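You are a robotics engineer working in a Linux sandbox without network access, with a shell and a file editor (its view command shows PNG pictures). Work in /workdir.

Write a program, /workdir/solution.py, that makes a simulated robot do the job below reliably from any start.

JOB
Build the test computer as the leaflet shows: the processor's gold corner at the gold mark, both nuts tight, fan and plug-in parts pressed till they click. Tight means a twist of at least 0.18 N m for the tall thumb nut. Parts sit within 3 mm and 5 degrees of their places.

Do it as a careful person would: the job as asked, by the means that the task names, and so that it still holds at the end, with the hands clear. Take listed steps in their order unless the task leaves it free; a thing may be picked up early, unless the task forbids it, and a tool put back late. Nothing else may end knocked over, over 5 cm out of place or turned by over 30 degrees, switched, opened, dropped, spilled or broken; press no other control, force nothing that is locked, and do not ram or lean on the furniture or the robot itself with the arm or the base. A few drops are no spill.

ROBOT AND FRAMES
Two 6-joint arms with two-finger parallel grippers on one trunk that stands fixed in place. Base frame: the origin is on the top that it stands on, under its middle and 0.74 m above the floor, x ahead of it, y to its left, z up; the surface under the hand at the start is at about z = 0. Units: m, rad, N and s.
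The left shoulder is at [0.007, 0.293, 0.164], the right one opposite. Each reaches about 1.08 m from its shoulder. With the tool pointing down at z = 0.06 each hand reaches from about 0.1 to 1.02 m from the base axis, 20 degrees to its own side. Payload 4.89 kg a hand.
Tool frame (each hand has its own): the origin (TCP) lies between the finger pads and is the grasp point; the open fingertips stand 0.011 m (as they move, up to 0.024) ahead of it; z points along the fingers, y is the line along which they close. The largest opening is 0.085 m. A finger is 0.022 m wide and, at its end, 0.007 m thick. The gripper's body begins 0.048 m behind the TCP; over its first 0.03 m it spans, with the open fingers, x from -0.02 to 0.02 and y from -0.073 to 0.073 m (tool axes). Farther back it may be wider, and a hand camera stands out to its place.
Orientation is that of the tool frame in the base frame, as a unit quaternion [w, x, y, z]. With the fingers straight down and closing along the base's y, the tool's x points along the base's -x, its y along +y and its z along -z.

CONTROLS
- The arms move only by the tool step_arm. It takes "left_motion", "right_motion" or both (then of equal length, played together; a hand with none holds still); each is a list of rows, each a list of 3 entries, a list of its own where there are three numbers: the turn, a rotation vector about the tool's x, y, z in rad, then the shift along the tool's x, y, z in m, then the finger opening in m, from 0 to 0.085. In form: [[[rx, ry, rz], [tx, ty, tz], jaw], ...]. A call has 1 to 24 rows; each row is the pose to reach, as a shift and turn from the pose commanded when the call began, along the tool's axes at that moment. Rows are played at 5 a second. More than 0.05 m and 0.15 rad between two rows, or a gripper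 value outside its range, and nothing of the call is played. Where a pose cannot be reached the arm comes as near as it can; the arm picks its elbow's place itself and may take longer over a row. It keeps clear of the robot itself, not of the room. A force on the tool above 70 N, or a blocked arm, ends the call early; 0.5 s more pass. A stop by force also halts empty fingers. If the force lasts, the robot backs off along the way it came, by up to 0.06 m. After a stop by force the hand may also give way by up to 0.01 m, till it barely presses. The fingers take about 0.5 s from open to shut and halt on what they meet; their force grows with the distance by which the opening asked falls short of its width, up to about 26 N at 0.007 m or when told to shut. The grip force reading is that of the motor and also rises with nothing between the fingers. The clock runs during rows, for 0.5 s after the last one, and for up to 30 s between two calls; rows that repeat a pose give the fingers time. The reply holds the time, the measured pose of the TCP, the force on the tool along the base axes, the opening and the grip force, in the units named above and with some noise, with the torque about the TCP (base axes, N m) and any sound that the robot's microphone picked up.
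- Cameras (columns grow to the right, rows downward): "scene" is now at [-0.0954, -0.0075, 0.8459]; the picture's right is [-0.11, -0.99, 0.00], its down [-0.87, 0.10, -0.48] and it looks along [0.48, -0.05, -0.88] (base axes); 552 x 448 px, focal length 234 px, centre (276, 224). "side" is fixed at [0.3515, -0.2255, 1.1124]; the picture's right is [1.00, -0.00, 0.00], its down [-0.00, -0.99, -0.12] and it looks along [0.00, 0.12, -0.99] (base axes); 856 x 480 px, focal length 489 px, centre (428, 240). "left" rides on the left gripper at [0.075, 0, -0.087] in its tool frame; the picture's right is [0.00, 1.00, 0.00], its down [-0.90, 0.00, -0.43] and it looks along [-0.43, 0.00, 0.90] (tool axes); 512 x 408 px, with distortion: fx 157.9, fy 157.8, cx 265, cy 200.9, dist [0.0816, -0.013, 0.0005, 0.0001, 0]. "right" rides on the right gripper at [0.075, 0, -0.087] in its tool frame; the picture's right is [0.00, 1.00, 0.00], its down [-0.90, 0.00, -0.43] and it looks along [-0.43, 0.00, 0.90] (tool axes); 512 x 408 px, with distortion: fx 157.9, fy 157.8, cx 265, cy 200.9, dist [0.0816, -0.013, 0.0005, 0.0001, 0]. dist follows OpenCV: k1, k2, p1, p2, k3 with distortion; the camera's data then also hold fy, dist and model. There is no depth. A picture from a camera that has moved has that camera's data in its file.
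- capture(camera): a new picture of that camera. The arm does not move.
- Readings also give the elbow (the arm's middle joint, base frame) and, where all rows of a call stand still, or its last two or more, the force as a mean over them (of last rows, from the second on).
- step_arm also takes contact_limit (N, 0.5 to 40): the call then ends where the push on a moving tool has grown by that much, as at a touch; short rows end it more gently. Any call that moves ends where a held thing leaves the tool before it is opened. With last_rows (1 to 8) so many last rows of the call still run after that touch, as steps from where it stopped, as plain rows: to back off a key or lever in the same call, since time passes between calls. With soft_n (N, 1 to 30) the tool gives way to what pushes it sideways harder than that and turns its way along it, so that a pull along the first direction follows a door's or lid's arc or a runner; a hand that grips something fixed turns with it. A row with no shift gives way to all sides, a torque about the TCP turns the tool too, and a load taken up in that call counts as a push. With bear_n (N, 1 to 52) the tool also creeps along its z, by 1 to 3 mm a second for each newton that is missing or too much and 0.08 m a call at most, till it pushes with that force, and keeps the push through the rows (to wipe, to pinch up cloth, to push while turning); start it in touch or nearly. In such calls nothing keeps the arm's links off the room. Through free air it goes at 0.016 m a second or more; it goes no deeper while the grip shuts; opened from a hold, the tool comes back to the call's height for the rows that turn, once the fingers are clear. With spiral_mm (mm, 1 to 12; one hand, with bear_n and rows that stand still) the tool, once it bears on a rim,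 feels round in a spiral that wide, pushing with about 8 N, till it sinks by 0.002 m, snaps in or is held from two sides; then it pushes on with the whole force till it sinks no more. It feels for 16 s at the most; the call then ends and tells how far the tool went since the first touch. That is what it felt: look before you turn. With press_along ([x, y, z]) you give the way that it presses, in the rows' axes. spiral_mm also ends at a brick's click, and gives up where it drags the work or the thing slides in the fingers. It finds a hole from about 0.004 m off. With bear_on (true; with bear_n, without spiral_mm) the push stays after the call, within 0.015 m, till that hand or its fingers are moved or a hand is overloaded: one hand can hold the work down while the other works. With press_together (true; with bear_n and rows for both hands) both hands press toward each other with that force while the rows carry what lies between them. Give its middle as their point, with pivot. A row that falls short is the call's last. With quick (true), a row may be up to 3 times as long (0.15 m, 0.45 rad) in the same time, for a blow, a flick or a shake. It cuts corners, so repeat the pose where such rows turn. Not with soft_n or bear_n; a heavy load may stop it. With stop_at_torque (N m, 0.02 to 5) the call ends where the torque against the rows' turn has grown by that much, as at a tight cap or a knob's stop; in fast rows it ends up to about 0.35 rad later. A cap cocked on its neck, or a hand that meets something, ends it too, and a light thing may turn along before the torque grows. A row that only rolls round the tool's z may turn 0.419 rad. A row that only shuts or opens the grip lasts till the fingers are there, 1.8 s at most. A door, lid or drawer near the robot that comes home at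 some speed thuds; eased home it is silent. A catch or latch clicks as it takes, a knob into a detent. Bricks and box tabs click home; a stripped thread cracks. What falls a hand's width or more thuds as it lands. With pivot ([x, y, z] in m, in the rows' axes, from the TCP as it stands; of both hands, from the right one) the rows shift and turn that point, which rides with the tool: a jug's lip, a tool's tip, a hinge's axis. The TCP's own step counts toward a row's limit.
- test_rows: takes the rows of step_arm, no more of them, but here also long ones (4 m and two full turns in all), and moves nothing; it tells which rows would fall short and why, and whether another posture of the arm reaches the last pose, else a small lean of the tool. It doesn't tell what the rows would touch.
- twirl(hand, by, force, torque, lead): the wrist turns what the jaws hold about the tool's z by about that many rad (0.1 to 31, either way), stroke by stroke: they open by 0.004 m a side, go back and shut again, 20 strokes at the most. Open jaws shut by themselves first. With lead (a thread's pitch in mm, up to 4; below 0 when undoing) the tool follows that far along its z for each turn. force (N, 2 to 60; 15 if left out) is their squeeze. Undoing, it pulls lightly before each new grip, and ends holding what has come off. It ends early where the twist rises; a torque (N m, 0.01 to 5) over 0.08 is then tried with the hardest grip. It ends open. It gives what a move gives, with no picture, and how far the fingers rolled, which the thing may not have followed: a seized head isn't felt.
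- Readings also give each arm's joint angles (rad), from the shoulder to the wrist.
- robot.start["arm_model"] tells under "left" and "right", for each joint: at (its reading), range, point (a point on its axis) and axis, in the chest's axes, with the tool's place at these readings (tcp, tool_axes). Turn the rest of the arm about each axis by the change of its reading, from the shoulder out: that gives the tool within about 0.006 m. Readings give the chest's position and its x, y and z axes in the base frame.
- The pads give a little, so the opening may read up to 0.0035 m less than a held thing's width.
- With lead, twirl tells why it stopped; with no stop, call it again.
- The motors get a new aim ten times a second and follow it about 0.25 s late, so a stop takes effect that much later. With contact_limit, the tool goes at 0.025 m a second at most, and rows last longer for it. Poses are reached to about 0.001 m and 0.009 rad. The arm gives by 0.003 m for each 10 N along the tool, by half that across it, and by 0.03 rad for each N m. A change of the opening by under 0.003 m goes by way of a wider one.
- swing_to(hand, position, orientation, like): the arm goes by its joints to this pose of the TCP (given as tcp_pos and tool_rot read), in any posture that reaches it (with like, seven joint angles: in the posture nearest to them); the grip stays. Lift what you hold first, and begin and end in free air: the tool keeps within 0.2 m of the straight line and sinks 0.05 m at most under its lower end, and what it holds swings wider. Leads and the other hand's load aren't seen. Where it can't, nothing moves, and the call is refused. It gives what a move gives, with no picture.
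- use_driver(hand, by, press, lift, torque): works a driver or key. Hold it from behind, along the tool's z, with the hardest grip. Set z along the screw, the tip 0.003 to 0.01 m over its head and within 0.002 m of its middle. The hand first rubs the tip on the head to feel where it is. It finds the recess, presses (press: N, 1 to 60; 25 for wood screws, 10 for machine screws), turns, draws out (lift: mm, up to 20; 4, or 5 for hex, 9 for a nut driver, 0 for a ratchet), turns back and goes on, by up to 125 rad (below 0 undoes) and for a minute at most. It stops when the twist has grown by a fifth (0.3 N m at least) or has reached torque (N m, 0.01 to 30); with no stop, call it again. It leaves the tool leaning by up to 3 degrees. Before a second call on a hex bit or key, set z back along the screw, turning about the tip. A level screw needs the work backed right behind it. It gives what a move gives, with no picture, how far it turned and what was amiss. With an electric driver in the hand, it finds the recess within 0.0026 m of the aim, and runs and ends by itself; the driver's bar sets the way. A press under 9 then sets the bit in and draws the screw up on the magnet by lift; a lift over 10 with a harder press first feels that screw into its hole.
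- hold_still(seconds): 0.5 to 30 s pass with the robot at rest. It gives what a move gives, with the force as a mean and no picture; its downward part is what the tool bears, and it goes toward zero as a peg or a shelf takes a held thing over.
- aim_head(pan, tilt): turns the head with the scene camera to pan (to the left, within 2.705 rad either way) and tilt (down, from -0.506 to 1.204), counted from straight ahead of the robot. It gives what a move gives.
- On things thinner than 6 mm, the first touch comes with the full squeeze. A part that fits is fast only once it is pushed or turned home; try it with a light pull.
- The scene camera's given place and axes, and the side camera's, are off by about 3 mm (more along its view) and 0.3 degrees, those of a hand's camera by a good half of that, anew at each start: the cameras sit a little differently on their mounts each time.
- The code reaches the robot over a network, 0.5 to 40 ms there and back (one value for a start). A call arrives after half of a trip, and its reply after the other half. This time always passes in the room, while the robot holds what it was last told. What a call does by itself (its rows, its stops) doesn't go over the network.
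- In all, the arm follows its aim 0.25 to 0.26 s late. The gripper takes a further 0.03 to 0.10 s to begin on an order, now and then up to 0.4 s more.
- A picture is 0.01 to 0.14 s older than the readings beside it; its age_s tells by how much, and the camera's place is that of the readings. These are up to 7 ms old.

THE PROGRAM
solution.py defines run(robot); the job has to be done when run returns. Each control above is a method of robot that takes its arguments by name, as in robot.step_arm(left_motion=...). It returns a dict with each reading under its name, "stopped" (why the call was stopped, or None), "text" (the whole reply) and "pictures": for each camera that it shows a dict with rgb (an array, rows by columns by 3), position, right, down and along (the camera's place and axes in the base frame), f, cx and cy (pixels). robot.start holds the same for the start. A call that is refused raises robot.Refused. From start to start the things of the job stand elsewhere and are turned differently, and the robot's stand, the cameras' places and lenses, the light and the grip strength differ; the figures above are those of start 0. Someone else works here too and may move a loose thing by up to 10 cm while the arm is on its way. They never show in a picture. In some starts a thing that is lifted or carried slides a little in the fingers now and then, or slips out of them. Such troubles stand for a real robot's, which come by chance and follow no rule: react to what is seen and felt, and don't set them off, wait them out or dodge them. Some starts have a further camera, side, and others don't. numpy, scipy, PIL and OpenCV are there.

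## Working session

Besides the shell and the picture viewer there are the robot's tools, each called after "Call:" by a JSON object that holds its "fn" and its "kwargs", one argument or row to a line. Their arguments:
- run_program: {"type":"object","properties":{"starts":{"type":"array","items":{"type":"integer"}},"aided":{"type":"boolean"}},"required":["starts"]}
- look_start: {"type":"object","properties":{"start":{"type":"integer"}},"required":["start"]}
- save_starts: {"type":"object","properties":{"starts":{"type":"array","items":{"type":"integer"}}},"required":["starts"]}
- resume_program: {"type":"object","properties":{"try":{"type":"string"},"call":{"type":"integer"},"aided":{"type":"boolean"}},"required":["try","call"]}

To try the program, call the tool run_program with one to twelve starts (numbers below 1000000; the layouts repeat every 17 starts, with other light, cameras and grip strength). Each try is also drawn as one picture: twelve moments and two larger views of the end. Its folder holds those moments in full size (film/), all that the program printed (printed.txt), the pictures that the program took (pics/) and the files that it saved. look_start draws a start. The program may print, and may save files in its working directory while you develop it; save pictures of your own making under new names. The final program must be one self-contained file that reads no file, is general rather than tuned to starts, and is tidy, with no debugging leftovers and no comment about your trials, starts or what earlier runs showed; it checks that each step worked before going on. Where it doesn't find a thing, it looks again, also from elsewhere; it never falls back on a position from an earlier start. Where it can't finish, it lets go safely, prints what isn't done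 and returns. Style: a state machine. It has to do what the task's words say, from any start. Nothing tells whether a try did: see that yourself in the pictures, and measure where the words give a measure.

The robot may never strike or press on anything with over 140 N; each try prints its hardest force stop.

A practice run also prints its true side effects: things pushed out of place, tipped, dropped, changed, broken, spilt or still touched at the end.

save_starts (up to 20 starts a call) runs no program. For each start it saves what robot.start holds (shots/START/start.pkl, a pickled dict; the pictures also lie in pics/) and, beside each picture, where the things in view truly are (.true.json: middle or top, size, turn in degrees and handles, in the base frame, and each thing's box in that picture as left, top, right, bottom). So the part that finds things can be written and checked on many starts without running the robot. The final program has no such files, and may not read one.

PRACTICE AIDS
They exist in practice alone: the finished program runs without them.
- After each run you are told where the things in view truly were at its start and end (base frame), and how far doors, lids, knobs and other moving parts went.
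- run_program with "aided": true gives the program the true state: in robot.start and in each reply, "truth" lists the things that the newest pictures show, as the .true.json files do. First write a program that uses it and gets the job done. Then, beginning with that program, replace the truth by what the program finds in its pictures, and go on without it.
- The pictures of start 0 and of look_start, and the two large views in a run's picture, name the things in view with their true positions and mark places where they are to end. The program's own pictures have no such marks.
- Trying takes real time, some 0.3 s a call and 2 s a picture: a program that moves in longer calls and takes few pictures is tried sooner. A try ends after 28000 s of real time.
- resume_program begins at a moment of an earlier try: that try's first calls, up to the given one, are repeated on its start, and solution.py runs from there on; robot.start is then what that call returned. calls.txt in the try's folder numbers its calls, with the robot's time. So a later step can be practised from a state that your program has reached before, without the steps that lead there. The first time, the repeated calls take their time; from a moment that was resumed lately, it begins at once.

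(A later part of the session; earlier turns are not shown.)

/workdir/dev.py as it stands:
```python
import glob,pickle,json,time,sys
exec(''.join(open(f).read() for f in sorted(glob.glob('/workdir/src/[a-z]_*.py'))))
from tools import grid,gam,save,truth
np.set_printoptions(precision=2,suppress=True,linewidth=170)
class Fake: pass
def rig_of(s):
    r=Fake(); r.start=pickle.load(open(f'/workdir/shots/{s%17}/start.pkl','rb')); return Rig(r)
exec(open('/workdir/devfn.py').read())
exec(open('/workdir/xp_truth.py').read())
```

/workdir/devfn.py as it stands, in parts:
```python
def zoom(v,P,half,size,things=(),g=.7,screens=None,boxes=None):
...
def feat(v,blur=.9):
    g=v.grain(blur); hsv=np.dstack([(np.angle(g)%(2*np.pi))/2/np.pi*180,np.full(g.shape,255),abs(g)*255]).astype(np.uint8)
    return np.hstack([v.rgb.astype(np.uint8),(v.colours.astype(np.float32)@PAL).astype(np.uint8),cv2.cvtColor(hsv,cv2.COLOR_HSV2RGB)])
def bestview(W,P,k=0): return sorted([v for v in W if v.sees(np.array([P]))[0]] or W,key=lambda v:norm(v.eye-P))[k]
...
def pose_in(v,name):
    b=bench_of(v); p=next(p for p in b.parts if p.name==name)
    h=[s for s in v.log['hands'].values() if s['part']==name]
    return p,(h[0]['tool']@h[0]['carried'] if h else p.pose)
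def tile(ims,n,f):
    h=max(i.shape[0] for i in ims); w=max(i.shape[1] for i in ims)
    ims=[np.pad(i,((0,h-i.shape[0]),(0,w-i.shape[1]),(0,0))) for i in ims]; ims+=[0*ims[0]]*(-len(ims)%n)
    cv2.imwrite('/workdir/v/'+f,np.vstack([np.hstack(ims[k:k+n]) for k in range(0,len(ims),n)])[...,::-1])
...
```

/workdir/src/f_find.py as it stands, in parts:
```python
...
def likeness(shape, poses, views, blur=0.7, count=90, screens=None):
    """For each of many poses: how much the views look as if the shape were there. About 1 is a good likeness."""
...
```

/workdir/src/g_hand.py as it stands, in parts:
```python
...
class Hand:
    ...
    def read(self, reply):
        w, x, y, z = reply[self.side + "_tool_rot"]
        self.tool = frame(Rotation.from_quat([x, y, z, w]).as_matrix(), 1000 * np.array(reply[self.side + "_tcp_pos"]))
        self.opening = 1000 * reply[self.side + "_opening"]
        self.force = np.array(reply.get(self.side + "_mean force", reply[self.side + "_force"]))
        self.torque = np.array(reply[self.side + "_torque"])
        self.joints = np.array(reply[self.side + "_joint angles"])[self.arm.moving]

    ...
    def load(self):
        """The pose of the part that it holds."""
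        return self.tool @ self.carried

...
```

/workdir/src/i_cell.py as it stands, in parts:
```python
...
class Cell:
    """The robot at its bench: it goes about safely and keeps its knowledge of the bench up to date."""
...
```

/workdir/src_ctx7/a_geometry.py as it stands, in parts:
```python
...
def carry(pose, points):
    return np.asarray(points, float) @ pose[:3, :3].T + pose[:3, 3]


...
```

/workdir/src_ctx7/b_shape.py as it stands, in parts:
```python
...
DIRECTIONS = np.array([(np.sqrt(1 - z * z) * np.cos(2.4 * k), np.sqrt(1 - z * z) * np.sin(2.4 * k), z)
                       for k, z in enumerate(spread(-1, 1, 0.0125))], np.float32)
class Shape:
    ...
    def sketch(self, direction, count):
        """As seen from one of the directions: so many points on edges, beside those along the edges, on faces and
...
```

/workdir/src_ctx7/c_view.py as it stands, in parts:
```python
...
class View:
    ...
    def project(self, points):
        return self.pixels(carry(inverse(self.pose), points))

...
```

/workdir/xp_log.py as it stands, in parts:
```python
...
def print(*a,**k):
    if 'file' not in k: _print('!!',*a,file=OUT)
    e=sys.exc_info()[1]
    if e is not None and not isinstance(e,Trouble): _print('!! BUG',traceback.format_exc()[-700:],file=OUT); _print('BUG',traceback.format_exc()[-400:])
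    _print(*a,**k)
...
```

```bash
cd /workdir; export OMP_NUM_THREADS=1 OPENBLAS_NUM_THREADS=1; cat > z8.py <<'E'
import re,glob,collections,numpy as np
S=collections.defaultdict(list)
for f in sorted(glob.glob('runs/01[2-9]*/detail.txt')+glob.glob('runs/0[2-9]*/detail.txt')):
    cur=None
    for l in open(f):
        if not l.startswith(' '):
            if cur and cur[1]: 
                m=max(cur[1]); S[(re.sub(r' \d','',cur[0]),m[1])].append(m[0])
            m=re.match(r'inspect (.*) #',l); cur=[m.group(1),[]] if m else None
        elif cur and l.startswith('    measure '+cur[0]+' '):
            cur[1].append((float(l[13+len(cur[0]):].split()[0]),'e-t' in l))
for k in sorted(S): print(k,sorted(S[k]))
E
python3 z8.py
cat > z9.py <<'E'
exec(open('/workdir/dev.py').read())
V,rig,d=load('019_start4'); cell=Cell.__new__(Cell); cell.rig=rig; cell.hands=rig.hands
W=[v for v in V if v.tag=='find nut 1']; I=[v for v in V if v.tag=='inspect nut 1'][2:4]; A=[v for v in V if v.tag=='approach nut 1'][0]
p,T=pose_in(A,'nut 1'); P=carry(T,p.design.middle)
ims=[zoom(v,P,40,280,[(p.design.shape,T)]) for v in I+[A]]+[zoom(v,(382,312,27),40,280) for v in W[:3]]
tile(ims,3,'a.png')
E
python3 z9.py
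```

```text
('battery', False) [-0.13]
('battery', True) [0.9, 1.05, 1.06, 1.11, 1.15, 1.18, 1.22]
('buzzer', False) [0.33, 0.48, 0.87, 0.91, 1.2, 1.29, 1.34, 1.35, 1.38, 1.4, 1.55]
('buzzer', True) [0.81, 0.83, 0.87, 0.95, 0.98, 1.0, 1.01, 1.03, 1.04, 1.07, 1.07, 1.09, 1.11, 1.13, 1.17, 1.18]
('cooler', True) [0.71, 0.88, 0.89, 0.92, 0.98, 1.0, 1.06, 1.13]
('copper block', True) [0.89, 1.06, 1.23, 1.25, 1.25, 1.29, 1.32, 1.37]
('disk drive', True) [0.81, 0.82, 0.83, 0.84, 0.85, 0.88, 0.91]
('fan', True) [1.24, 1.25, 1.27, 1.35, 1.38, 1.39, 1.46, 1.53]
('memory module', False) [0.11, 0.33, 0.45, 0.46, 0.54, 0.59, 0.63, 0.65, 0.7, 1.0, 1.03]
('memory module', True) [0.46, 0.5, 0.5, 0.59, 0.63, 0.67, 0.71, 0.71, 0.71, 0.71, 0.72, 0.73, 0.74, 0.75, 0.78, 0.79, 0.79, 0.81, 0.84, 0.85, 0.85, 0.86, 0.86, 0.87, 0.87, 0.92, 0.92, 0.93, 0.93, 0.93, 0.94, 0.94, 0.94, 0.94, 0.95, 0.95, 0.96, 0.96, 0.97, 0.97, 0.97, 0.98, 0.98, 0.98, 0.99, 1.0, 1.0, 1.01, 1.02, 1.02, 1.02, 1.02, 1.02, 1.02, 1.02, 1.02, 1.03, 1.03, 1.04, 1.05, 1.05, 1.06, 1.06, 1.06, 1.06, 1.07, 1.08, 1.08, 1.08, 1.09, 1.1, 1.1, 1.11, 1.11, 1.11, 1.11, 1.11, 1.11, 1.13, 1.13, 1.13, 1.15, 1.17, 1.17, 1.18, 1.18, 1.18, 1.18, 1.18, 1.18, 1.19, 1.2, 1.21, 1.21, 1.21, 1.21, 1.21, 1.22, 1.22, 1.22, 1.22, 1.22, 1.22, 1.22, 1.23, 1.24, 1.24, 1.24, 1.24, 1.24, 1.24, 1.25, 1.25, 1.25, 1.25, 1.25, 1.26, 1.26, 1.26, 1.26, 1.26, 1.26, 1.27, 1.27, 1.27, 1.28, 1.29, 1.32, 1.32, 1.33, 1.34, 1.36, 1.38, 1.43, 1.48, 1.49]
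('network card', False) [0.07, 0.09, 0.1, 0.17]
('network card', True) [0.42, 0.52, 1.06, 1.07, 1.08, 1.08, 1.08, 1.09, 1.09, 1.09, 1.1, 1.11, 1.14, 1.16, 1.22, 1.26, 1.26, 1.32]
('nut', False) [0.47, 0.72, 0.74, 0.76, 0.76, 0.76, 0.76, 0.77, 0.77, 0.77, 0.78, 0.78, 0.79]
('nut', True) [0.77, 0.77, 0.81, 0.82, 0.88, 0.91, 0.93, 0.94, 0.95, 0.96, 0.97, 0.97, 0.98, 0.99, 1.01, 1.04, 1.05, 1.1]
('processor', True) [1.14, 1.16, 1.23, 1.25, 1.26, 1.28, 1.28, 1.32]
```

View /workdir/v/a.png

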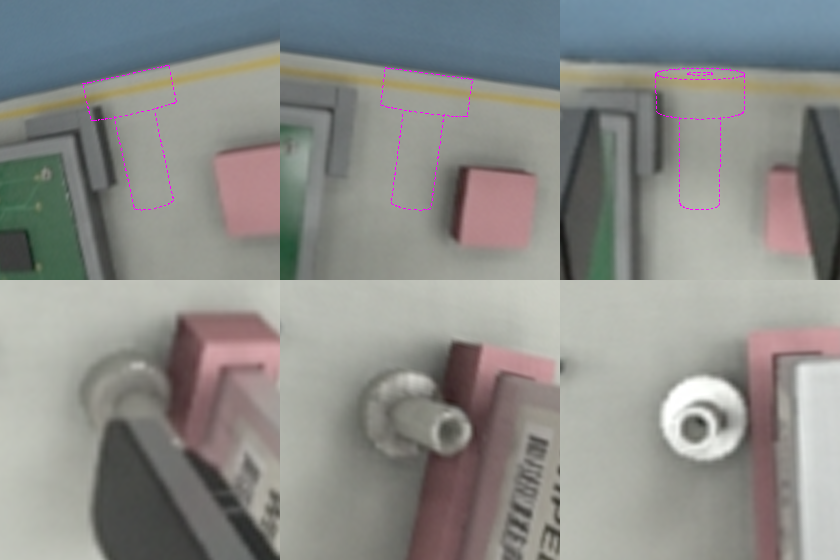

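```bash
cd /workdir; export OMP_NUM_THREADS=1 OPENBLAS_NUM_THREADS=1; sed -n 120,200p src/c_view.py; sed -n '/^class Shape/,$p' src/b_shape.py | head -130; grep -n -A12 "def nut_shape" src/d_models.py
```

```text
        field = np.hypot(1, blur / 0.7) * ndimage.gaussian_filter(field, blur)
        return (field / np.maximum(abs(field), 1)).astype(np.complex64)

    def edges_across(self, pixels, normals, reach):
        """At half-pixel steps along each normal: how clear an edge lies there (0 to 1), and where exactly."""
        steps = np.arange(-np.ceil(reach) - 2, np.ceil(reach) + 2.1, 0.5)
        line = pixels[:, None] + steps[:, None] * normals[:, None]
        sideways = normals[:, None, ::-1] * (0.8, -0.8)
        profile = sum(self.sample(self.rgb, line + k * sideways, cv2.INTER_CUBIC) for k in (-1, 0, 1)) / 3
        slope = norm(profile[:, 2:] - profile[:, :-2])
        before, middle, after = slope[:, :-2], slope[:, 1:-1], slope[:, 2:]
        contrast = middle / (profile[:, 2:-2].mean(-1) + 40)
        peaks = (middle >= before) & (middle > after)
        places = steps[2:-2] + peaks * 0.25 * (after - before) / np.maximum(2 * middle - before - after, 1e-6)
        return peaks * contrast ** 2 / (contrast ** 2 + 0.1 ** 2), places


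def trace(view, shape, pose, reach, screens=None):
    """The visible edge points of a shape, their pixels, normals and lengths, and the picture's edges near them."""
    edges = shape.edges_from(carry(inverse(pose), view.eye))
    edges = edges[view.sees(carry(pose, edges[:, :3]), screens) & (edges[:, 15] > 0)]
    pixels = view.project(carry(pose, edges[:, :3]))
    along = view.project(carry(pose, edges[:, :3] + edges[:, 3:6])) - pixels
    normals = unit(along)[:, ::-1] * (1, -1)
    return edges[:, :3], pixels, normals, edges[:, 14] * norm(along), *view.edges_across(pixels, normals, reach)


def consensus(clarity, slopes, lengths, numbers, slack, reach):
    """The change of the numbers for which most points land on an edge, lest each settle on a neighbouring one."""
    some = np.searchsorted(np.cumsum(lengths), spread(0, 1, 1 / min(len(lengths), 80 * len(numbers))) * lengths.sum())
    clarity, slopes = np.pad(clarity[some], ((0, 0), (2, 2))), slopes[some]
    scatter = np.linalg.cholesky(np.linalg.inv(slopes.T @ slopes / len(some) / reach ** 2 + np.diag(1 / slack ** 2)))
    width, crowd = clarity.shape[1], np.zeros((1, len(numbers)))
    for scale, blur in zip(np.geomspace(1.2, 0.25, 4 + len(numbers)), np.geomspace(1.8, 1.2, 4 + len(numbers))):
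        steps = CHANCE.normal(size=(400, len(numbers))) * (CHANCE.random((400, len(numbers))) < 4 / len(numbers))
        crowd = np.r_[crowd, np.resize(crowd, steps.shape) + scale * CHANCE.uniform(0.2, 1, (400, 1)) * steps @ scatter.T]
        cells = np.clip(2 * crowd @ slopes.T + width / 2, 0, width - 1).astype(int) + width * np.arange(len(some))
        votes = 2.5 * blur * ndimage.gaussian_filter1d(clarity, blur, axis=1).take(cells).mean(1)
        crowd = crowd[np.argsort(0.008 * norm((numbers + crowd) / slack) ** 2 - votes)[:20]]
    return crowd[0]


def adjust(sightings, local_pose, slack, reaches, screens=None):
    """Find the numbers for which the shapes' edges lie on the pictures' edges.

    sightings: pairs of a view and a shape; local_pose(numbers, view, shape): the shape in the camera's frame;
    slack: how far each number is expected to lie from zero; reaches: how many pixels to search in each round.
    Returns the numbers and the share of the edges that agree.
    """
    numbers, slack, agreement = np.zeros(len(slack)), np.asarray(slack, float), 0.0
    for reach in reaches:
        traces = [trace(view, shape, view.pose @ local_pose(numbers, view, shape), reach, screens) for view, shape in sightings]
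        lengths, clarity, places = (np.concatenate([one[k] for one in traces]) for k in (3, 4, 5))
        if len(lengths) < 5:
            return numbers, 0.0
        slopes = np.array([np.concatenate([((view.pixels(carry(local_pose(step, view, shape), points)) - pixels) * normals).sum(1)
                                           for (view, shape), (points, pixels, normals, *_) in zip(sightings, traces)])
                           for step in numbers + 0.02 * np.eye(len(numbers))]).T / 0.02
        change = consensus(clarity, slopes, lengths, numbers, slack, reach) if reach > 2 else np.zeros(len(numbers))
        for width in (1.2, 0.8, 0.55, 0.45):
            errors = places - (slopes @ change)[:, None]
            nearest = np.arange(len(places)), np.argmax(clarity * np.exp(-0.5 * (errors / 1.2) ** 2), 1)
            weights = lengths * clarity[nearest] / (1 + (errors[nearest] / width) ** 2) ** 2
            normal = slopes.T @ (slopes * weights[:, None]) + np.diag(1 / slack ** 2)
            change = np.linalg.solve(normal, slopes.T @ (places[nearest] * weights) - numbers / slack ** 2)
        numbers += change
        agreement = np.average(clarity[nearest] * np.exp(-0.5 * (errors[nearest] / 0.7) ** 2), weights=lengths)
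    return numbers, agreement


def fit(shape, pose, views, slack, reaches, screens=None, pivot=None):
    """The pose near the given one at which a shape's edges match the views, and how well they agree.

    The slack is along the axes of the pivot; by default those are the base's axes at the shape's middle.
    """
    pivot = frame(None, carry(pose, shape.edges[:, :3].mean(0))) if pivot is None else pivot
    rest = inverse(pivot) @ pose
    seen_from = {view: inverse(view.pose) @ pivot for view in views}
    numbers, agreement = adjust([(view, shape) for view in views], lambda six, view, _: seen_from[view] @ twist(six) @ rest,
                                slack, reaches, screens)
    return pivot @ twist(numbers) @ rest, agreement
class Shape:
    """The model of a thing: solids, with points along their edges and on their coloured faces."""

    def __init__(self, step=2.0, face_step=2.5):
        self.step, self.face_step = step, face_step
        self.boxes = Boxes()
        self.edges = np.zeros((0, 16))  # point, tangent, two face normals, round side?, solid, weight, exact?
        self.faces = np.zeros((0, 9))   # point, normal, area, colour, solid
        self.prints = []                # grids of points, with their normals

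    def _edge(self, start, end, one, two, weight, rounded=False, exact=True):
        start, end = np.asarray(start, float), np.asarray(end, float)
        if weight:
            length = norm(end - start)
            points = start + spread(0, 1, self.step / length)[:, None] * (end - start)
            rest = np.r_[unit(end - start), one, two, rounded, len(self.boxes) - 1, weight * length / len(points), exact]
            self.edges = np.vstack([self.edges, np.c_[points, np.tile(rest, (len(points), 1))]])

    def _face(self, points, normals, area, colour):
        if colour is not None:
            rest = np.tile([area / len(points), colour, len(self.boxes) - 1], (len(points), 1))
            self.faces = np.vstack([self.faces, np.c_[points, np.broadcast_to(normals, points.shape), rest]])

    def box(self, xs, ys, zs, colour=None, weight=1.0):
        self.boxes += block(xs, ys, zs)
        middle, half = self.boxes.poses[-1, :3, 3], self.boxes.halves[-1]
        for k in range(3):
            along, one, two = np.eye(3)[[k, k - 1, k - 2]]
            for a, b in itertools.product((-1, 1), repeat=2):
                base = middle + half * (a * one + b * two)
                self._edge(base - half * along, base + half * along, a * one, b * two, weight)
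            grid = np.array([a * one + b * two for a in spread(-half[k - 1], half[k - 1], self.face_step)
                             for b in spread(-half[k - 2], half[k - 2], self.face_step)])
            for side in (-1, 1):
                self._face(middle + side * half * along + grid, side * along, 4 * half[k - 1] * half[k - 2], colour)
        return self

    def cylinder(self, x, y, radius, zs, colour=None, weight=1.0):
        self.boxes += block((x - 0.9 * radius, x + 0.9 * radius), (y - 0.9 * radius, y + 0.9 * radius), zs)
        angles = spread(0, 2 * np.pi, 2 * np.pi / (32 if radius > 4 else 16))
        outward = np.c_[np.cos(angles), np.sin(angles), 0 * angles]
        for one, two in zip(outward, np.roll(outward, 1, 0)):
            foot = (x, y, 0) + radius * unit(one + two)
            self._edge(foot + zs[0] * Z, foot + zs[1] * Z, one, two, weight, rounded=True)
        angles = spread(0, 2 * np.pi, min(self.face_step / radius, 1.0))
        outward = np.c_[np.cos(angles), np.sin(angles), 0 * angles]
        heights = spread(*zs, self.face_step)
        self._face(np.vstack([(x, y, z) + radius * outward for z in heights]), np.tile(outward, (len(heights), 1)),
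                   2 * np.pi * radius * (zs[1] - zs[0]), colour)
        count = max(1, int(np.pi * (radius / self.face_step) ** 2))
        angles, radii = 2.4 * np.arange(count), radius * np.sqrt((np.arange(count) + 0.3) / (count + 0.5))
        for z, side in zip(zs, (-1, 1)):
            self.ring(x, y, z, radius, side, weight, rim=True)
            self._face(np.c_[x + radii * np.cos(angles), y + radii * np.sin(angles), np.full(count, z)],
                       side * Z, np.pi * radius ** 2, colour)
        return self

    def ring(self, x, y, z, radius, side=1, weight=1.0, rim=False):
        """A circle on a face that looks along side * z."""
        for angle in spread(0, 2 * np.pi, min(self.step / radius, 0.6)):
            outward = np.array([np.cos(angle), np.sin(angle), 0])
            point, half = (x, y, z) + radius * outward, np.cross(Z, outward) * min(self.step, 0.6 * radius) / 2
            self._edge(point - half, point + half, side * Z, outward if rim else side * Z, weight)
        return self

    def paint(self, xs, ys, zs, colour, weight=1.0):
        """Give the faces within these limits another colour."""
        inside = block(xs, ys, zs).distances(self.faces[:, :3])[:, 0] <= 0
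        self.faces[inside, 6] *= weight
        self.faces[inside, 7] = colour
        return self

    def hatch(self, xs, ys, z):
        """Close lines along y on a face that looks up: they tell what the thing is, but not exactly where."""
        for k, x in enumerate(spread(*xs, 0.4)):
            y = np.interp(0.618 * k % 1, (0, 1), ys)
            self._edge((x, y - 1, z), (x, y + 1, z), Z, Z, 1.2, exact=False)
        return self

    def outline(self, xs, ys, zs, normal=Z):
        """A rectangle drawn on a face."""
        corners = np.unique(list(itertools.product(xs, ys, zs)), axis=0)[[0, 1, 3, 2]]
        for start, end in zip(corners, np.roll(corners, 1, 0)):
            self._edge(start, end, normal, normal, 1.0)
        return self

    def lettering(self, xs, ys, zs, normal):
        """Print on a face, by which the thing's sides can be told apart."""
        lines = [np.arange(limits[0], limits[-1] + 0.1, 1.5) for limits in (xs, ys, zs)]
        self.prints.append((np.stack(np.meshgrid(*lines, indexing="ij"), -1).squeeze(), normal))
        return self

    def _unhidden(self, points, solids, eye):
        crossed = self.boxes.crossed(points + 0.05 * unit(eye - points), eye)
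        return ~(crossed & (np.arange(len(self.boxes)) != solids[:, None])).any(1)

    def edges_from(self, eye):
        """The edge points that can be seen from eye (in the shape's frame)."""
        sight = unit(eye - self.edges[:, :3])
        one, two = (sight * self.edges[:, 6:9]).sum(1), (sight * self.edges[:, 9:12]).sum(1)
        edges = self.edges[np.where(self.edges[:, 12] > 0, one * two < 0, np.maximum(one, two) > 0.03)]
        return edges[self._unhidden(edges[:, :3], edges[:, 13], eye)]

    def faces_from(self, eye):
        """The face points that can be seen from eye, with the area that they show."""
        facing = (unit(eye - self.faces[:, :3]) * self.faces[:, 3:6]).sum(1)
        faces = self.faces[facing > 0.05]
        faces[:, 6] *= facing[facing > 0.05]
        return faces[self._unhidden(faces[:, :3], faces[:, 8], eye)]

    def size(self):
        low, high = self.boxes.bounds()
        return high.max(0) - low.min(0)

    def middle(self):
        return self.boxes.bounds()[0].min(0) + self.size / 2

    def colour(self):
        return np.bincount(self.faces[:, 7].astype(int), self.faces[:, 6]).argmax()

    @functools.lru_cache(maxsize=None)
    def sketch(self, direction, count):
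        """As seen from one of the directions: so many points on edges, beside those along the edges, on faces and
        round the outline; the colours of the face points; the length of the edges and the area of the faces."""
        sight = DIRECTIONS[direction]
        eye = self.middle + sight * (170 + max(self.size) / 2)
        edges, faces = self.edges_from(eye), self.faces_from(eye)
98:def nut_shape():
99-    shape = Shape(1.5, 1.5).cylinder(0, 0, 12.4, (27.6, 38), GREY).cylinder(0, 0, 5.8, (0, 27.6), GREY)
100-    return shape.ring(0, 0, 38, 3.5, weight=2).paint((-2, 2), (-2, 2), (37, 39), DARK, 8)
101-
102-
103-def fan_shape():
104-    shape = Shape().box(around(0, 49.8), around(0, 49.8), (0, 15), DARK).ring(0, 0, 15, 23, weight=0.3)
105-    return shape.ring(0, 0, 15, 8.05).paint((-6, 6), (-6, 6), (14.9, 16), GREY, 3)
106-
107-
108-def memory_shape(colour):
109-    shape = Shape(3.0, 4.0).box(around(0, 125.7), around(0, 5.8), (5.8, 33.2), colour)
110-    shape.box(around(0, 132.6), around(0, 1.3), (5, 31.4), weight=0.5).box(around(0, 125), around(0, 1.3), (-0.4, 5), GOLD, weight=0.5)
```

```bash
cd /workdir; export OMP_NUM_THREADS=1 OPENBLAS_NUM_THREADS=1; cat > z9.py <<'E'
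exec(open('/workdir/dev.py').read())
V,rig,d=load('019_start4'); cell=Cell.__new__(Cell); cell.rig=rig; cell.hands=rig.hands
W=[v for v in V if v.tag=='find nut 1']; I=[v for v in V if v.tag=='inspect nut 1'][2:4]; A=[v for v in V if v.tag=='approach nut 1'][0]
p,T=pose_in(A,'nut 1'); P=carry(T,p.design.middle); sh=p.design.shape
print(P,[likeness(sh,T[None],[v])[0] for v in I+[A]])
ims=[]
for v in I:
    c=v.project(P).astype(int); f=feat(v,.7); w=v.rgb.shape[1]
    k=np.argmax(DIRECTIONS@((v.eye-P)@T[:3,:3])); pts,col,ln,ar=sh.sketch(k,90); print(ln,ar,sh.sketch(np.argmax(abs(DIRECTIONS) @ (1 / sh.size)), 90)[2:])
    px=v.project(carry(T,pts.T))
    for j in range(3):
        im=cv2.resize(f[c[1]-35:c[1]+35,j*w+c[0]-35:j*w+c[0]+35],None,fx=4,fy=4,interpolation=cv2.INTER_NEAREST).copy()
        for q in px[:90]: cv2.circle(im,tuple(((q-c+35.5)*4).astype(int).tolist()),1,(255,0,255),-1)
        ims.append(im)
tile(ims,3,'a.png')
E
python3 z9.py
```

```text
[194.87 174.63  23.5 ] [np.float64(0.7058373030985482), np.float64(0.7513430023113631), np.float64(0.23425057039755184)]Traceback (most recent call last):
  File "/workdir/z9.py", line 8, in <module>
    c=v.project(P).astype(int); f=feat(v,.7); w=v.rgb.shape[1]
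                                  ~~~~^^^^^^
  File "<string>", line 70, in feat
ValueError: matmul: Input operand 1 has a mismatch in its core dimension 0, with gufunc signature (n?,k),(k,m?)->(n?,m?) (size 10 is different from 11)
```

View /workdir/v/a.png

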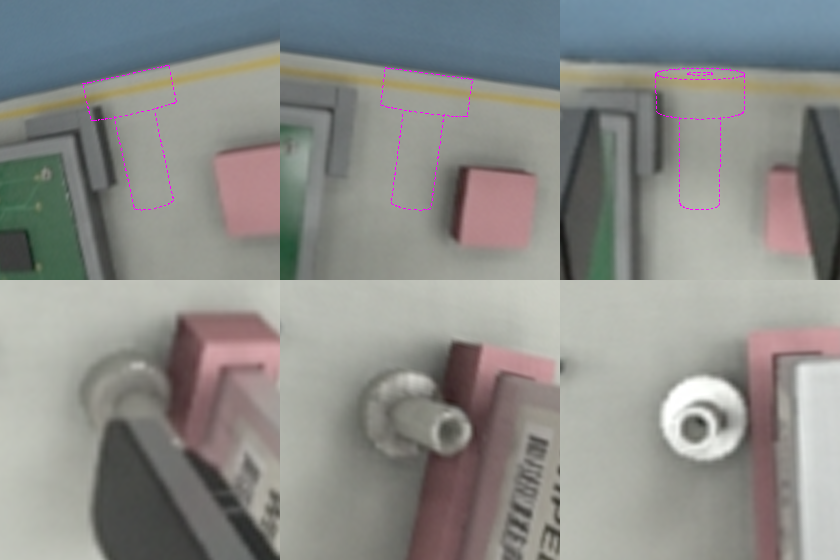

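```bash
cd /workdir; export OMP_NUM_THREADS=1 OPENBLAS_NUM_THREADS=1; sed -i 's/(v.colours.astype(np.float32)@PAL)/(v.colours[...,:10].astype(np.float32)@PAL)/' devfn.py; python3 z9.py; tail -n 22 src/b_shape.py
```

```text
[194.87 174.63  23.5 ] [np.float64(0.7058373030985482), np.float64(0.7513430023113631), np.float64(0.23425057039755184)]
191.03153815993764 584.2392727478064 (np.float64(192.82257956497736), np.float64(634.2875073156131))
190.01789611125955 564.1531841944154 (np.float64(192.82257956497736), np.float64(634.2875073156131))
    one = (block((-11, 11), (half, half + 7.2), (tip - 38, tip)) + block((-8, 8), (half + 7, half + 11.6), (tip - 9, tip - 3.3))
           + block((-8, 8), (half + 7, half + 13.1), (tip - 40, tip - 7.3)))
    return one + one.at(turn(Z, 180))


def fingertips(opening):
    return np.array([(11 * i, opening / 2 * j, tip_depth(opening)) for i in (-1, 1) for j in (-1, 1)])


def knuckles(opening):
    tip, half = tip_depth(opening), opening / 2
    swing = np.arcsin(37 / 57.5) - np.arcsin((37 - (WIDE - opening) / 2) / 57.5)
    elbow = np.array([0, 30.6 + 31.8 * np.cos(swing - 0.13), -83.5 + 31.8 * np.sin(swing - 0.13)])
    inner, outer = np.array([0, half + 7.7, tip - 44.5]), np.array([0, half + 25.7, tip - 51])
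    one = (beam((0, 13.2, -77.5), inner, 6, 17.5, -3, X) + beam(elbow, outer, 6, 13.5, 5, X)
           + beam(inner, outer, 7.5, 10, 6, X) + beam((0, 30.6, -83.5), elbow, 7, 13.5, 6, X))
    return one + one.at(turn(Z, 180))


@functools.lru_cache(maxsize=200)
def hand_boxes(opening):
    return fingers(opening) + knuckles(opening) + PALM + CAMERA_BODY
```

View /workdir/v/a.png

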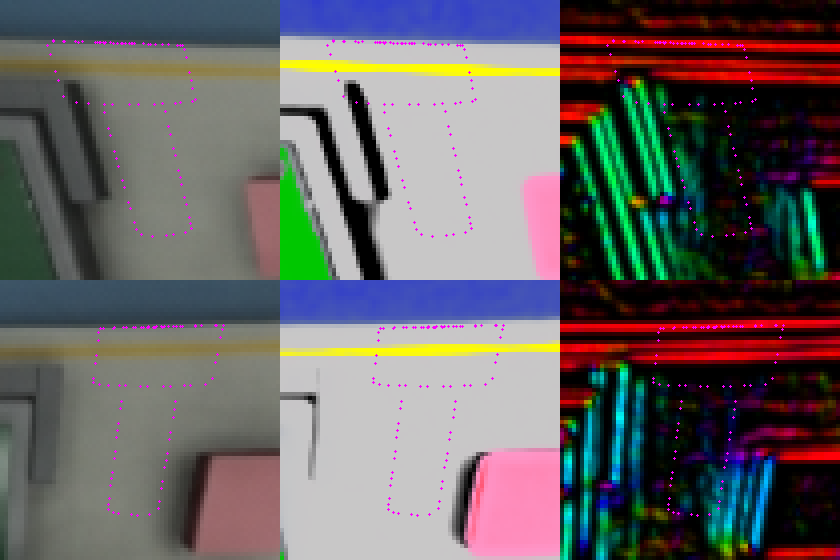

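```bash
cd /workdir; grep -n -A24 "def sketch" src/b_shape.py | tail -n 20; W=190 M=1 sh lg.sh 019_start1 "inspect memory module 1" | head -90
```

```text
139-        edges, faces = self.edges_from(eye), self.faces_from(eye)
140-        outside = np.concatenate([edges[:, :3] + side * unit(np.cross(edges[:, 3:6], sight)) for side in (-5, 5)])
141-        outside = outside[~self.boxes.grown(2.5).crossed(2 * outside - eye, eye).any(1)]
142-        sums = [np.cumsum(edges[:, 14] * norm(np.cross(edges[:, 3:6], sight))), np.cumsum(faces[:, 6]), np.arange(len(outside))]
143-        edges, faces, outside = (points[np.searchsorted(upto, spread(0, 1, 1 / count) * upto[-1])]
144-                                 for points, upto in zip((edges, faces, outside), sums))
145-        points = np.r_[edges[:, :3], edges[:, :3] + edges[:, 3:6], faces[:, :3], outside[::2]].T.astype(np.float32)
146-        return points, faces[:, 7].astype(np.int32), sums[0][-1], sums[1][-1]
147-
148-
149-# ----------------------------------------------------------------------------
150-# The hand
151-# ----------------------------------------------------------------------------
152-
153-WIDE = 85.0
154-DOWN = turn(Y, 180)
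155-MOUNT = shift(75, 0, -87) @ turn(Y, -25.52) @ turn(Z, 90)
156-PALM = (block((-12, 12), (-22, 22), (-70, -48)) + block((-19, 19), (-40, 40), (-100, -66))
157-        + rod((0, 0, -150), (0, 0, -97), 39) + block((-59, -33), (-18, 18), (-119, -83)))
158-CAMERA_BODY = (block((-21, 21), (-16, 16), (-26, 3)).at(MOUNT) + beam((30, 0, -135), (80, 0, -105), 7, 8, y_hint=Y))
inspect memory module 1 #279 t542
 measure memory module 1 1.13 [0.3 1.4 -0.1 0 0 0] [0.57, 0.60] tilt 0 e-t[0.4 0.4 0.2] y-90 t2
 measure memory module 1 1.13 [-0.1 4.9 -0.3 8.4 0.3 0.1] [0.57, 0.60] tilt 0 e-t[0.3 0.4 0.2] y-90 t2
judge memory module 1 #285 t551
 r w6 o22 c7.0+1.5 tip[18 0 21] z[0 0 -1] y[0 1 0] -> r w6 o16 c7.0+3.4 tip[18 0 21] z[0 0 -1] y[0 1 0]
 measure memory module 1 1.03 [0 -0.1 0 0 0 -0] [0.58, 0.60, 0.78] tilt 0 e-t[0.3 0.3 0.2] y-90 t2
 #294 r [282.3 -263.2 84.3] F [0.2 -0.7 0.3] o0.3 [S: the held thing left the tool; the commanded pose is now the measured one]
!! memory module 1: it has slipped in the fingers, or out of them
recover memory module 1 #294 t564
find memory module 1 #296 t566
 guesses memory module 1 [269 -140 43] [261 -264 38] [284 -140 43] [263 -297 39]
inspect memory module 1 #304 t571
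 measure memory module 1 0.40 [-0.3 2.2 1 6.5 -1.2 -0.7] [0.62, 0.16] tilt 29
 measure memory module 1 0.45 [-0.5 -3.9 -1.2 -6 1.5 -0.1] [0.44, 0.40] tilt 15
 measure memory module 1 0.44 [-2.7 0.2 0.4 0.6 0.4 -0.2] [0.78, -0.01] tilt 23
 measure memory module 1 0.32 [0.7 1.6 -4.1 0 0 0.2] [-0.05, 0.54] tilt 0
!! memory module 1: it is not where it seemed to be
recover memory module 1 #308 t583
find memory module 1 #308 t583
inspect memory module 1 #308 t583
 measure memory module 1 0.46 [-0.9 -1.6 1.5 -5.9 -0.7 -0.5] [0.78, 0.11] tilt 22
 measure memory module 1 0.97 [-0.2 0.8 0.4 1.5 0.5 0.2] [0.63, 0.84] tilt 10 e-t[0.7 -1.7 0.7] y-90 t6
 measure memory module 1 0.54 [1.1 -0.1 -0.3 -0.2 0.1 -0.7] [0.55, 0.56] tilt 11 e-t[3.4 7.4 7] y-90 t6
 measure memory module 1 0.54 [-0.4 -0.1 0.5 -0.8 -0.4 0] [0.31, 0.73] tilt 2
 measure memory module 1 0.97 [0.6 2.4 -0.1 0 0 0.1] [0.47, 0.94] tilt 0 e-t[0.6 1.4 0.3] y-90 t6
judge memory module 1 #312 t593
 r w6 o22 c7.3+1.5 tip[0 0 29] z[0 0 -1] y[0 1 0] -> r w6 o22 c7.3+2.1 tip[0 0 29] z[0 0 -1] y[0 1 0]
 measure memory module 1 0.93 [0 0 -0.1 0 0 -0.2] [0.50, 0.91, 0.73] tilt 0 e-t[0.7 1.3 0.2] y-90 t6
show memory module 1 #318 t603
 load True [0.9 0.5 1.7 -0.7 0.2 0.6] [0.79, 0.56] e-t[-0.2 2.6 -1.5] y-90 t6
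insert memory module 1 #326 t613
 #327 r [0.5 0 12.6 0.1 -0.1 0.2] e-t[-0.6 2 -1.1] y-89 t6 F [0.6 -0.1 0.4] o5.8
 #328 r [0.5 0.1 12.4 0.1 -0.1 -0.4] e-t[-0.6 2 -1.3] y-90 t6 F [0.4 -0.7 -0.4] o5.8
 #329 r [0.5 0.1 13.3 0.1 -0.2 0.2] e-t[-0.6 2.1 -1.4] y-89 t6 F [0.2 0.3 0.9] o5.8
 #330 r [0.2 -0.1 4.5 0.1 -0.1 0.2] e-t[0.1 1.9 -1.2] y-89 t6 F [-1 0.4 0.4] o5.8 ["TOUCH
 #331 r [0.2 0 4.2 0 0.1 0.2] e-t[0.1 2 -1.5] y-89 t6 F [0 -0.4 4.6] {b5} o5.8
 #332 r [0.8 0.7 4 -0.1 0 0.2] e-t[-0.3 1.7 -1.7] y-89 t6 F [0.6 -1.6 11.1] {b10} o5.8
 #333 r [0.8 1.1 3.9 0.2 0 0.2] e-t[-0.3 1.9 -1.8] y-89 t6 F [0.6 -0.2 14.9] {b16} o5.8
 #334 r [1 1.6 3.7 0.2 -0.1 0.1] e-t[-0.1 1.4 -2] y-89 t6 F [-0.5 0.7 21.5] {b21} o5.8
 #335 r [-0.6 0.7 4 0.4 -0.2 0.1] e-t[-0.7 2.5 -1.7] y-89 t6 F [1.3 0.9 5.3] o5.8
 load True [-0.4 0.5 0.1 -1 0.6 0.1] [0.75, 0.17] e-t[-0.2 2.5 -1.8] y-89 t6
withdraw memory module 1 #337 t630
 #338 r [281.4 -91.7 81.4] F [0.6 1 4.5] o5.8
 load True [0.7 -0.1 2.6 0.1 -0.1 0] [0.62, 0.52] e-t[-0.5 2 -4.6] y-89 t6
insert memory module 1 #341 t632
 #342 r [-0.4 1.3 10.1 0.1 0 0.1] e-t[-0.2 2.1 -4.5] y-89 t7 F [-1.1 -0.9 -0.2] o5.8
 #343 r [0.5 0.1 11.2 0.1 0 -0.1] e-t[-0.3 1.9 -4.4] y-89 t7 F [0.1 -0.2 0] o5.8
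 #344 r [-0.2 0.4 11.3 0.1 0 -0.1] e-t[0 2.2 -4.3] y-89 t7 F [-1.2 0.5 -0.5] o5.8
 #345 r [-0.6 0.3 1.7 0.1 0.1 -0.1] e-t[-0.4 2.1 -3.9] y-89 t7 F [0.4 0.2 1.2] o5.8 ["TOUCH
 #346 r [-0.6 0.3 1.6 0.1 0.2 -0.1] e-t[-0.4 2.1 -4.1] y-89 t7 F [-0.1 -0.1 3.8] {b5} o5.8
 #347 r [-0.2 0.3 1.5 0 0.2 -0.1] e-t[0 2.1 -4.2] y-89 t7 F [1.6 -1.4 11.2] {b10} o5.8
 #348 r [0 0.4 1.3 0.2 0.1 -0.1] e-t[0.2 2.2 -4.3] y-89 t7 F [-0.2 0.4 15.6] {b16} o5.8
 #349 r [0.1 0.7 1.2 0.1 0 -0.1] e-t[-0.7 1.5 -4.4] y-89 t8 F [-0.5 -0.4 19.1] {b21} o5.8
 #350 r [-0.3 0.7 1.3 0.3 0 -0.1] e-t[-0.1 1.5 -4.3] y-89 t7 F [0.9 0.5 7.4] o5.8
 load True [-0.6 0.1 -2.5 -0.2 0.6 0.2] [0.72, 0.21] e-t[0.6 1.6 -1.9] y-89 t7
withdraw memory module 1 #352 t648
 load True [0.4 0.4 -3.4 -0.9 0.1 0.5] [0.63, 0.56] e-t[0 2.4 1.8] y-89 t7
insert memory module 1 #355 t650
 #356 r [-1.8 1.5 9.8 0.1 0 0.1] e-t[0.1 2.2 2.1] y-89 t8 F [0.1 0.2 -0.2] o5.8
 #357 r [0.1 1.3 10.1 0.2 0 0.1] e-t[0 2 1.4] y-89 t8 F [0.2 0.8 -0.8] o5.8
 #358 r [0.1 1.3 10.6 0.2 -0.2 0.2] e-t[0 2 1.9] y-88 t8 F [0.2 -0.6 0.3] o5.8
 #359 r [0 1.5 8.2 0.2 -0.1 0.2] e-t[-0.1 2.2 1.5] y-88 t8 F [0 0.6 0.7] o5.8 ["TOUCH
 #360 r [-0.5 1.7 7.9 0.2 0.1 -0.1] e-t[-0.5 2.4 2.2] y-89 t8 F [0.8 -0.2 3.1] {b5} o5.8
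 #361 r [-0.2 1.8 7 0.1 0.2 -0.1] e-t[-0.2 2.5 1.3] y-89 t8 F [0.7 0.8 10.3] {b10} o5.8
 #362 r [0 2.5 6.8 0.1 0 -0.1] e-t[-0.1 2.2 1.1] y-89 t9 F [0.1 0.9 15.7] {b16} o5.8
 #363 r [0.2 3.1 6.7 0.4 0 -0] e-t[0.1 2.8 1] y-89 F [-0.8 2.2 20.7] {b21} o5.8
 #364 r [-0.5 1.5 6.8 0.2 -0.2 -0.1] e-t[0.4 2.2 1.1] y-89 t9 F [0.9 0.3 5.4] o5.8
 load True [0.2 -0.2 3.4 0.5 0.8 -0.3] [0.76, 0.17] e-t[0.7 2.2 -1.9] y-89 t9
withdraw memory module 1 #366 t666
 load True [0.6 0.1 -0.3 -0.1 0.1 0.5] [0.67, 0.48] e-t[-0.3 2.8 -1.5] y-89 t9
insert memory module 1 #369 t667
 #370 r [-2.4 -0.8 10.3 0 0 -0.1] e-t[0.4 2.9 -1.4] y-89 t9 F [-0.6 -0.3 -0.4] o5.8
 #371 r [0.9 -1.8 11.9 0 0.1 -0.1] e-t[-0.3 1.9 -1.8] y-89 t9 F [1.3 0.2 0.1] o5.8
 #372 r [0.2 -0.2 12 0 -0.1 0.1] e-t[0 2.5 -1.7] y-88 t9 F [0.3 0.7 -0.1] o5.8
 #373 r [0.3 -0.3 11.8 0 -0.1 0.1] e-t[0.1 2.4 -1.9] y-88 t9 F [0.8 -0.5 -0.3] o5.8
 #374 r [0.1 0 11.6 0.4 0.1 -0.1] e-t[0 2.6 -2] y-89 t8 F [0 0.2 -0.4] o5.8
 #375 r [-0.3 -1.2 11.9 -0.2 0.1 -0.2] e-t[-0.5 2.5 -1.8] y-89 t9 F [-0.6 -0.1 -0.4] o5.8
 LEAN #376 insert memory module 1 {1: 9}
 #376 r [0.8 -1.9 -0.4 0 0 0] e-t[-0.4 2.8 -1.1] y-89 t9 F [0.8 0.2 0.5] o5.8 ["TOUCH
 #377 r [1.1 -2.4 -0.9 -0.3 0 0] e-t[-0.1 2.3 -1.6] y-88 t9 F [-0.7 -3 4.8] {b5} o5.8
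 LEAN #378 push_home memory module 1 {1: 13}
 #378 r [1 -2.1 -3.4 -0.1 -0.1 -0.2] e-t[-0.2 3.6 -2.1] y-89 F [1.7 -1.2 8.9] {b10} o6.1
 LEAN #379 push_home memory module 1 {1: 16}
 #379 r [1.3 -1.4 -4 -0.1 -0.3 -0.2] e-t[0.1 4.3 -1.7] y-89 F [0.3 0.2 15.6] {b16} o6.1
 LEAN #380 push_home memory module 1 {1: 19}
 #380 r [1.4 -0.3 -4.3 0.1 -0.3 -0.1] e-t[0.2 5.4 -2] y-89 F [-0.1 2.1 19.1] {b21} o6.1
 #381 r [0.4 -1.3 -4 0 -0.3 -0.1] e-t[0.2 5.4 -1.7] y-89 F [-0.1 1.3 3.7] o6.1
 load True [0 0.2 0.8 -0.1 0.5 -0.7] [0.56, -0.00] e-t[0.4 5.6 -2.6] y-89 t19
 LEAN #388 release memory module 1 {1: 53}
check memory module 1 #389 t695
```

```bash
cd /workdir; W=170 M=1 sh lg.sh 019_start1 "check memory module 1" | grep -v "^recover" | head -100
```

```text
check memory module 1 #389 t695
 measure memory module 1 0.03 [-0.5 1 2.5 -0.1 0 -0.1] [-0.02, -0.02] tilt 0 e-t[-0.7 3.6 8.9] y-90 t53
 measure memory module 1 0.35 [1.4 -0.9 0.8 -3.3 -1.4 -0.1] [0.27, 0.06] tilt 0 e-t[-1.9 11.9 5.1] y-90 t53
inspect memory module 1 #391 t695
 measure memory module 1 0.38 [0.1 0.3 0.1 -0.1 0 -0.1] [0.56, 0.22] tilt 0 e-t[0 3 6.5] y-90 t53
 measure memory module 1 0.58 [-0.7 -0.1 0.1 -0.5 -0.1 -0] [0.69, 0.43] tilt 8 e-t[-6.7 7 7] y-90 t53
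 measure memory module 1 0.63 [1.4 0.6 -2.6 -2.1 5 0.9] [0.28, 0.81] tilt 97 e-t[0.7 5.7 -1.4] y-90 t53
 measure memory module 1 0.35 [-0.7 0 0.2 -5.3 -0.2 0.4] [0.34, 0.35] tilt 97
 measure memory module 1 0.22 [-0.1 -2.9 -0.2 -1.9 0.1 -0.1] [0.33, 0.13] tilt 2 e-t[-0.2 0.3 11.1] y-90 t53
judge memory module 1 #396 t703
 r w34 o50 c14.0+4.9 tip[35 0 16] z[0 1 -0] y[0 0 -1] -> l w6 o22 c1.6+3.0 tip[0 0 9] z[0 0 -1] y[0 1 0] PASS
 measure memory module 1 0.69 [0 0.1 -0.3 -0.6 0 0] [0.26, 0.80, 0.80] tilt 96 e-t[0.7 5.7 -1.5] y-90 t53
 #404 r [246.3 -91.7 50.3] F [0.3 -0.4 -0.5] o50.2 ["TOUCH
 LEAN #406 grasp memory module 1 {1: 3}
 #406 r [245.7 -100.2 51.5] F [-0.9 -20.9 2.6] o6.2
 LEAN #407 grasp memory module 1 {1: 3, 2: 47}
!! memory module 1: the fingers did not close on it as they should
inspect memory module 1 #408 t727
 measure memory module 1 -0.02 [-0.1 -0.2 -1.4 -5.9 0 -1.1] [-0.09, -0.02] tilt 90
 measure memory module 1 0.65 [-0.3 -0.4 0.4 -3.1 -0.8 -0.4] [0.92, 0.42] tilt 93 e-t[4.8 7 -11.1] y-90 t47
 measure memory module 1 0.81 [-0.5 0.2 0.4 1.3 1.2 0.3] [0.96, 0.60] tilt 99
 measure memory module 1 0.84 [0.2 -0.6 0.7 -1.5 -0.8 -0.1] [0.97, 0.65] tilt 62 e-t[6 3 2.6] y-90 t47
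 measure memory module 1 0.18 [-0.4 0.9 -1.7 -0.1 0 -0] [-0.01, 0.38] tilt 0
judge memory module 1 #413 t731
 - -> -
drag memory module 1 #413 t731
 LEAN #416 drag memory module 1 {1: 3, 2: 50}
 #416 r [288 -106.8 66.6] F [0.5 0.9 -0.6] o0.0 ["TOUCH
 LEAN #417 drag memory module 1 {1: 3, 2: 53}
inspect memory module 1 #420 t748
 measure memory module 1 -0.11 [0 2.1 -1.2 1.6 0.9 0.6] [-0.11, -0.14] tilt 64
 measure memory module 1 0.40 [-0.6 -1.6 -1 -3.9 1.1 -2.2] [0.11, 0.70] tilt 49
 measure memory module 1 0.72 [0.6 0.1 -1 -5.6 -0.7 0.2] [0.92, 0.42] tilt 90
 measure memory module 1 0.94 [-0.6 -0.5 -0.7 -2.8 -0.3 0.2] [0.97, 0.75] tilt 61 e-t[14.2 1 3] y-90 t52
 measure memory module 1 0.07 [0.8 -1.5 2 -3.8 -0.2 -0.3] [-0.02, 0.15] tilt 4
judge memory module 1 #424 t753
 - -> -
drag memory module 1 #424 t753
 LEAN #426 drag memory module 1 {1: 3, 2: 60}
 #426 r [296.5 -110 67.9] F [0.1 0.1 0] o0.0 ["TOUCH
 LEAN #427 drag memory module 1 {1: 3, 2: 63}
 LEAN #428 drag memory module 1 {1: 3, 2: 90}
inspect memory module 1 #430 t770
 measure memory module 1 0.52 [0.3 -2.8 -1.5 -2.5 0.2 0] [0.79, 0.15] tilt 59 e-t[0.6 1.6 4.1] y-113 t90
 measure memory module 1 0.85 [0.4 -0.3 0.8 -1.8 0.3 -0.3] [0.83, 0.63] tilt 77 e-t[0.6 -1.4 -1.8] y-113 t90
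 measure memory module 1 0.96 [1.3 -0.1 -1.4 4.6 1.6 -0.2] [0.96, 0.94] tilt 90 e-t[0.3 -5.7 0.3] y-113 t90
 measure memory module 1 0.81 [0.1 -0.1 -0.1 -0.9 -0.1 0.2] [0.76, 0.74] tilt 90
 measure memory module 1 0.15 [-0.3 1 1.6 2.8 -0.2 -0.1] [0.26, 0.00] tilt 3
judge memory module 1 #434 t776
 r w34 o50 c10.9+3.2 tip[35 -2 16] z[0 -1 0] y[0 0 1] -> l w6 o22 c1.6+3.0 tip[0 0 9] z[0 0 -1] y[0 1 0] PASS
 measure memory module 1 0.97 [0.1 0 0 0 0 0] [0.96, 0.94, 0.97] tilt 90 e-t[0.4 -5.7 0.3] y-113 t90
 #440 r [246.5 -118.5 48.4] F [-0.6 0 0.1] o49.3 ["TOUCH
hand_over memory module 1 #443 t798
 #444 r [310.3 -7.9 233] F [0.1 0.3 -0.2] o34.1
 #445 l [353.8 46.2 286.2] F [0.7 0.2 -0.1] o16.2
 #446 l [353.2 49 283.2] F [-0.1 0.8 -0.3] o16.2
 load True [-1.1 -0.5 0.2 -1 -0.1 0.2] [0.45, 0.40] e-t[-0.6 -0.2 -0.8] y42 t130
 #449 l [353.7 21.2 261.7] F [0.6 0.2 -0.2] o16.2
 #450 l [353.1 2.5 245.7] F [0 -0.3 0.1] o16.2
 #451 l [353 2.4 245.9] F [-1 -0.3 0.8] o5.9
 #452 r [310 -7.7 232.4] F [-0.1 0.1 -0.2] o42.8
 #453 r [276.3 -37.2 271.5] F [0.1 -0.1 0.9] o42.8
show memory module 1 #453 t814
 load True [-0.4 0.5 5.1 -0.6 0.3 0.3] [0.37, 0.79] e-t[0 0.5 -5.6] y-90 t180
insert memory module 1 #460 t828
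 #461 l [0.6 -0.6 12.5 -0.3 -0.5 -0.4] e-t[0.1 0.2 -6.1] y-90 F [0.7 0.2 -0.5] o5.9
 #462 l [0.5 -2.2 12 -0.3 0.1 0] e-t[0.1 0.6 -5.7] y-90 F [0 -0.2 -0.4] o5.9
 #463 l [0.6 -1.5 11.8 -0.2 0 0] e-t[0.2 0.3 -5.9] y-90 F [0.4 -0.4 1.2] o5.9
 #464 l [0.7 -1.2 11.7 -0.2 -0.1 -0.1] e-t[0.2 0.6 -6] y-90 F [-0.5 -0.5 0.3] o5.9
 #465 l [-0.6 -0.9 12.3 0.1 -0.2 -0.1] e-t[0.9 -0.1 -6.4] y-90 F [-0.2 -0.2 -0.2] o5.9
 #466 l [0.8 -1.1 -0.6 0.1 -0.2 -0.1] e-t[0.3 0.7 -6.3] y-90 F [0 -0.9 0.2] o5.9 ["TOUCH
 #467 l [0.8 -1.2 -0.6 0.1 -0.2 -0.1] e-t[0.3 0.6 -6.3] y-90 F [-1.2 1.1 4.9] {b5} o5.9
 #468 l [0.9 -1.4 -0.6 0.1 -0.4 0] e-t[0.3 0.4 -6.3] y-90 F [1.6 2.5 9.3] {b10} o5.9
 #469 l [0.9 -1.5 -0.7 0 -0.4 -0.1] e-t[0.3 0.2 -6.4] y-90 F [0.7 0.1 13] {b16} o5.9
 #470 l [1 -1.7 -0.6 0 -0.4 -0.1] e-t[0.4 0 -6.3] y-90 F [-1.1 1.9 21.4] {b21} o5.9
 #471 l [0.5 -1.5 -0.5 0 -0.4 0] e-t[0.9 0.2 -6.2] y-90 F [2.5 -0.6 8.4] o5.9
 load True [0.3 -0.2 -3.1 0.1 0 -0.1] [0.35, 0.52] e-t[0.3 0 -3] y-90 t179
check memory module 1 #477 t853
 measure memory module 1 0.64 [-0.5 1.3 -2.1 -0.1 0 0.4] [0.35, 0.64] tilt 0 e-t[0.1 1.2 -7.8] y-90 t180
 measure memory module 1 0.64 [-0.3 2.9 -0.4 4.6 0.8 0.8] [0.35, 0.63] tilt 0 e-t[0.1 1.2 -7.8] y-90 t180
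inspect memory module 1 #479 t853
 measure memory module 1 0.50 [-0.8 -0.3 0.5 -0.1 0 0.2] [0.47, 0.51] tilt 0 e-t[-0.2 -0.5 -5.2] y-90 t180
 measure memory module 1 0.50 [0.7 1.5 2 2.7 0.4 0.1] [0.47, 0.51] tilt 0 e-t[-0.2 -0.5 -5.2] y-90 t180
 measure memory module 1 0.41 [1.9 -3.7 -2.8 -8.1 -4.6 -1.4] [0.44, 0.35] tilt 16 e-t[-0.3 4.4 -5] y-90 t180
 measure memory module 1 0.34 [0.6 1 1.3 -2.3 3.4 -1.6] [0.30, 0.34] tilt 94 e-t[1.6 -3.8 -11.5] y-90 t180
 measure memory module 1 0.50 [-0.8 -0.4 -4.5 -0.1 0 0.3] [0.47, 0.51] tilt 0 e-t[-0.2 -0.5 -5.1] y-90 t180
!! memory module 1: it is not where it seemed to be
find memory module 1 #487 t868
 guesses memory module 1 [254 -256 38] [229 -255 41] [281 -255 40]
inspect memory module 1 #496 t881
 measure memory module 1 0.30 [1.5 0.1 3.1 -0.1 -2.2 1.7] [0.51, 0.09] tilt 32
 measure memory module 1 0.43 [-0.5 1.7 -0.4 2.6 0.9 -0.1] [0.55, 0.30] tilt 19
 measure memory module 1 0.37 [0.1 1.5 0.1 2.6 0.4 -0.4] [0.42, 0.31] tilt 19
 measure memory module 1 0.44 [-1.3 2.2 0.6 3.8 1.1 -0.1] [0.61, 0.27] tilt 19
 measure memory module 1 0.65 [0.5 1.2 -1.8 0 0 -0.2] [0.60, 0.32] tilt 0
 measure memory module 1 0.52 [0 0.1 -0.2 0 0 0] [0.41, 0.33] tilt 0
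judge memory module 1 #502 t889
 r w6 o22 c7.0+1.5 tip[-18 0 21] z[0 0 -1] y[0 -1 0] -> r w6 o22 c7.0+2.3 tip[-18 0 21] z[0 0 -1] y[0 -1 0]
 measure memory module 1 0.52 [0.1 -0.6 -0.2 0 0 0.2] [0.27, 0.22, 0.78] tilt 0
!! memory module 1: the fingers did not close on it as they should
```

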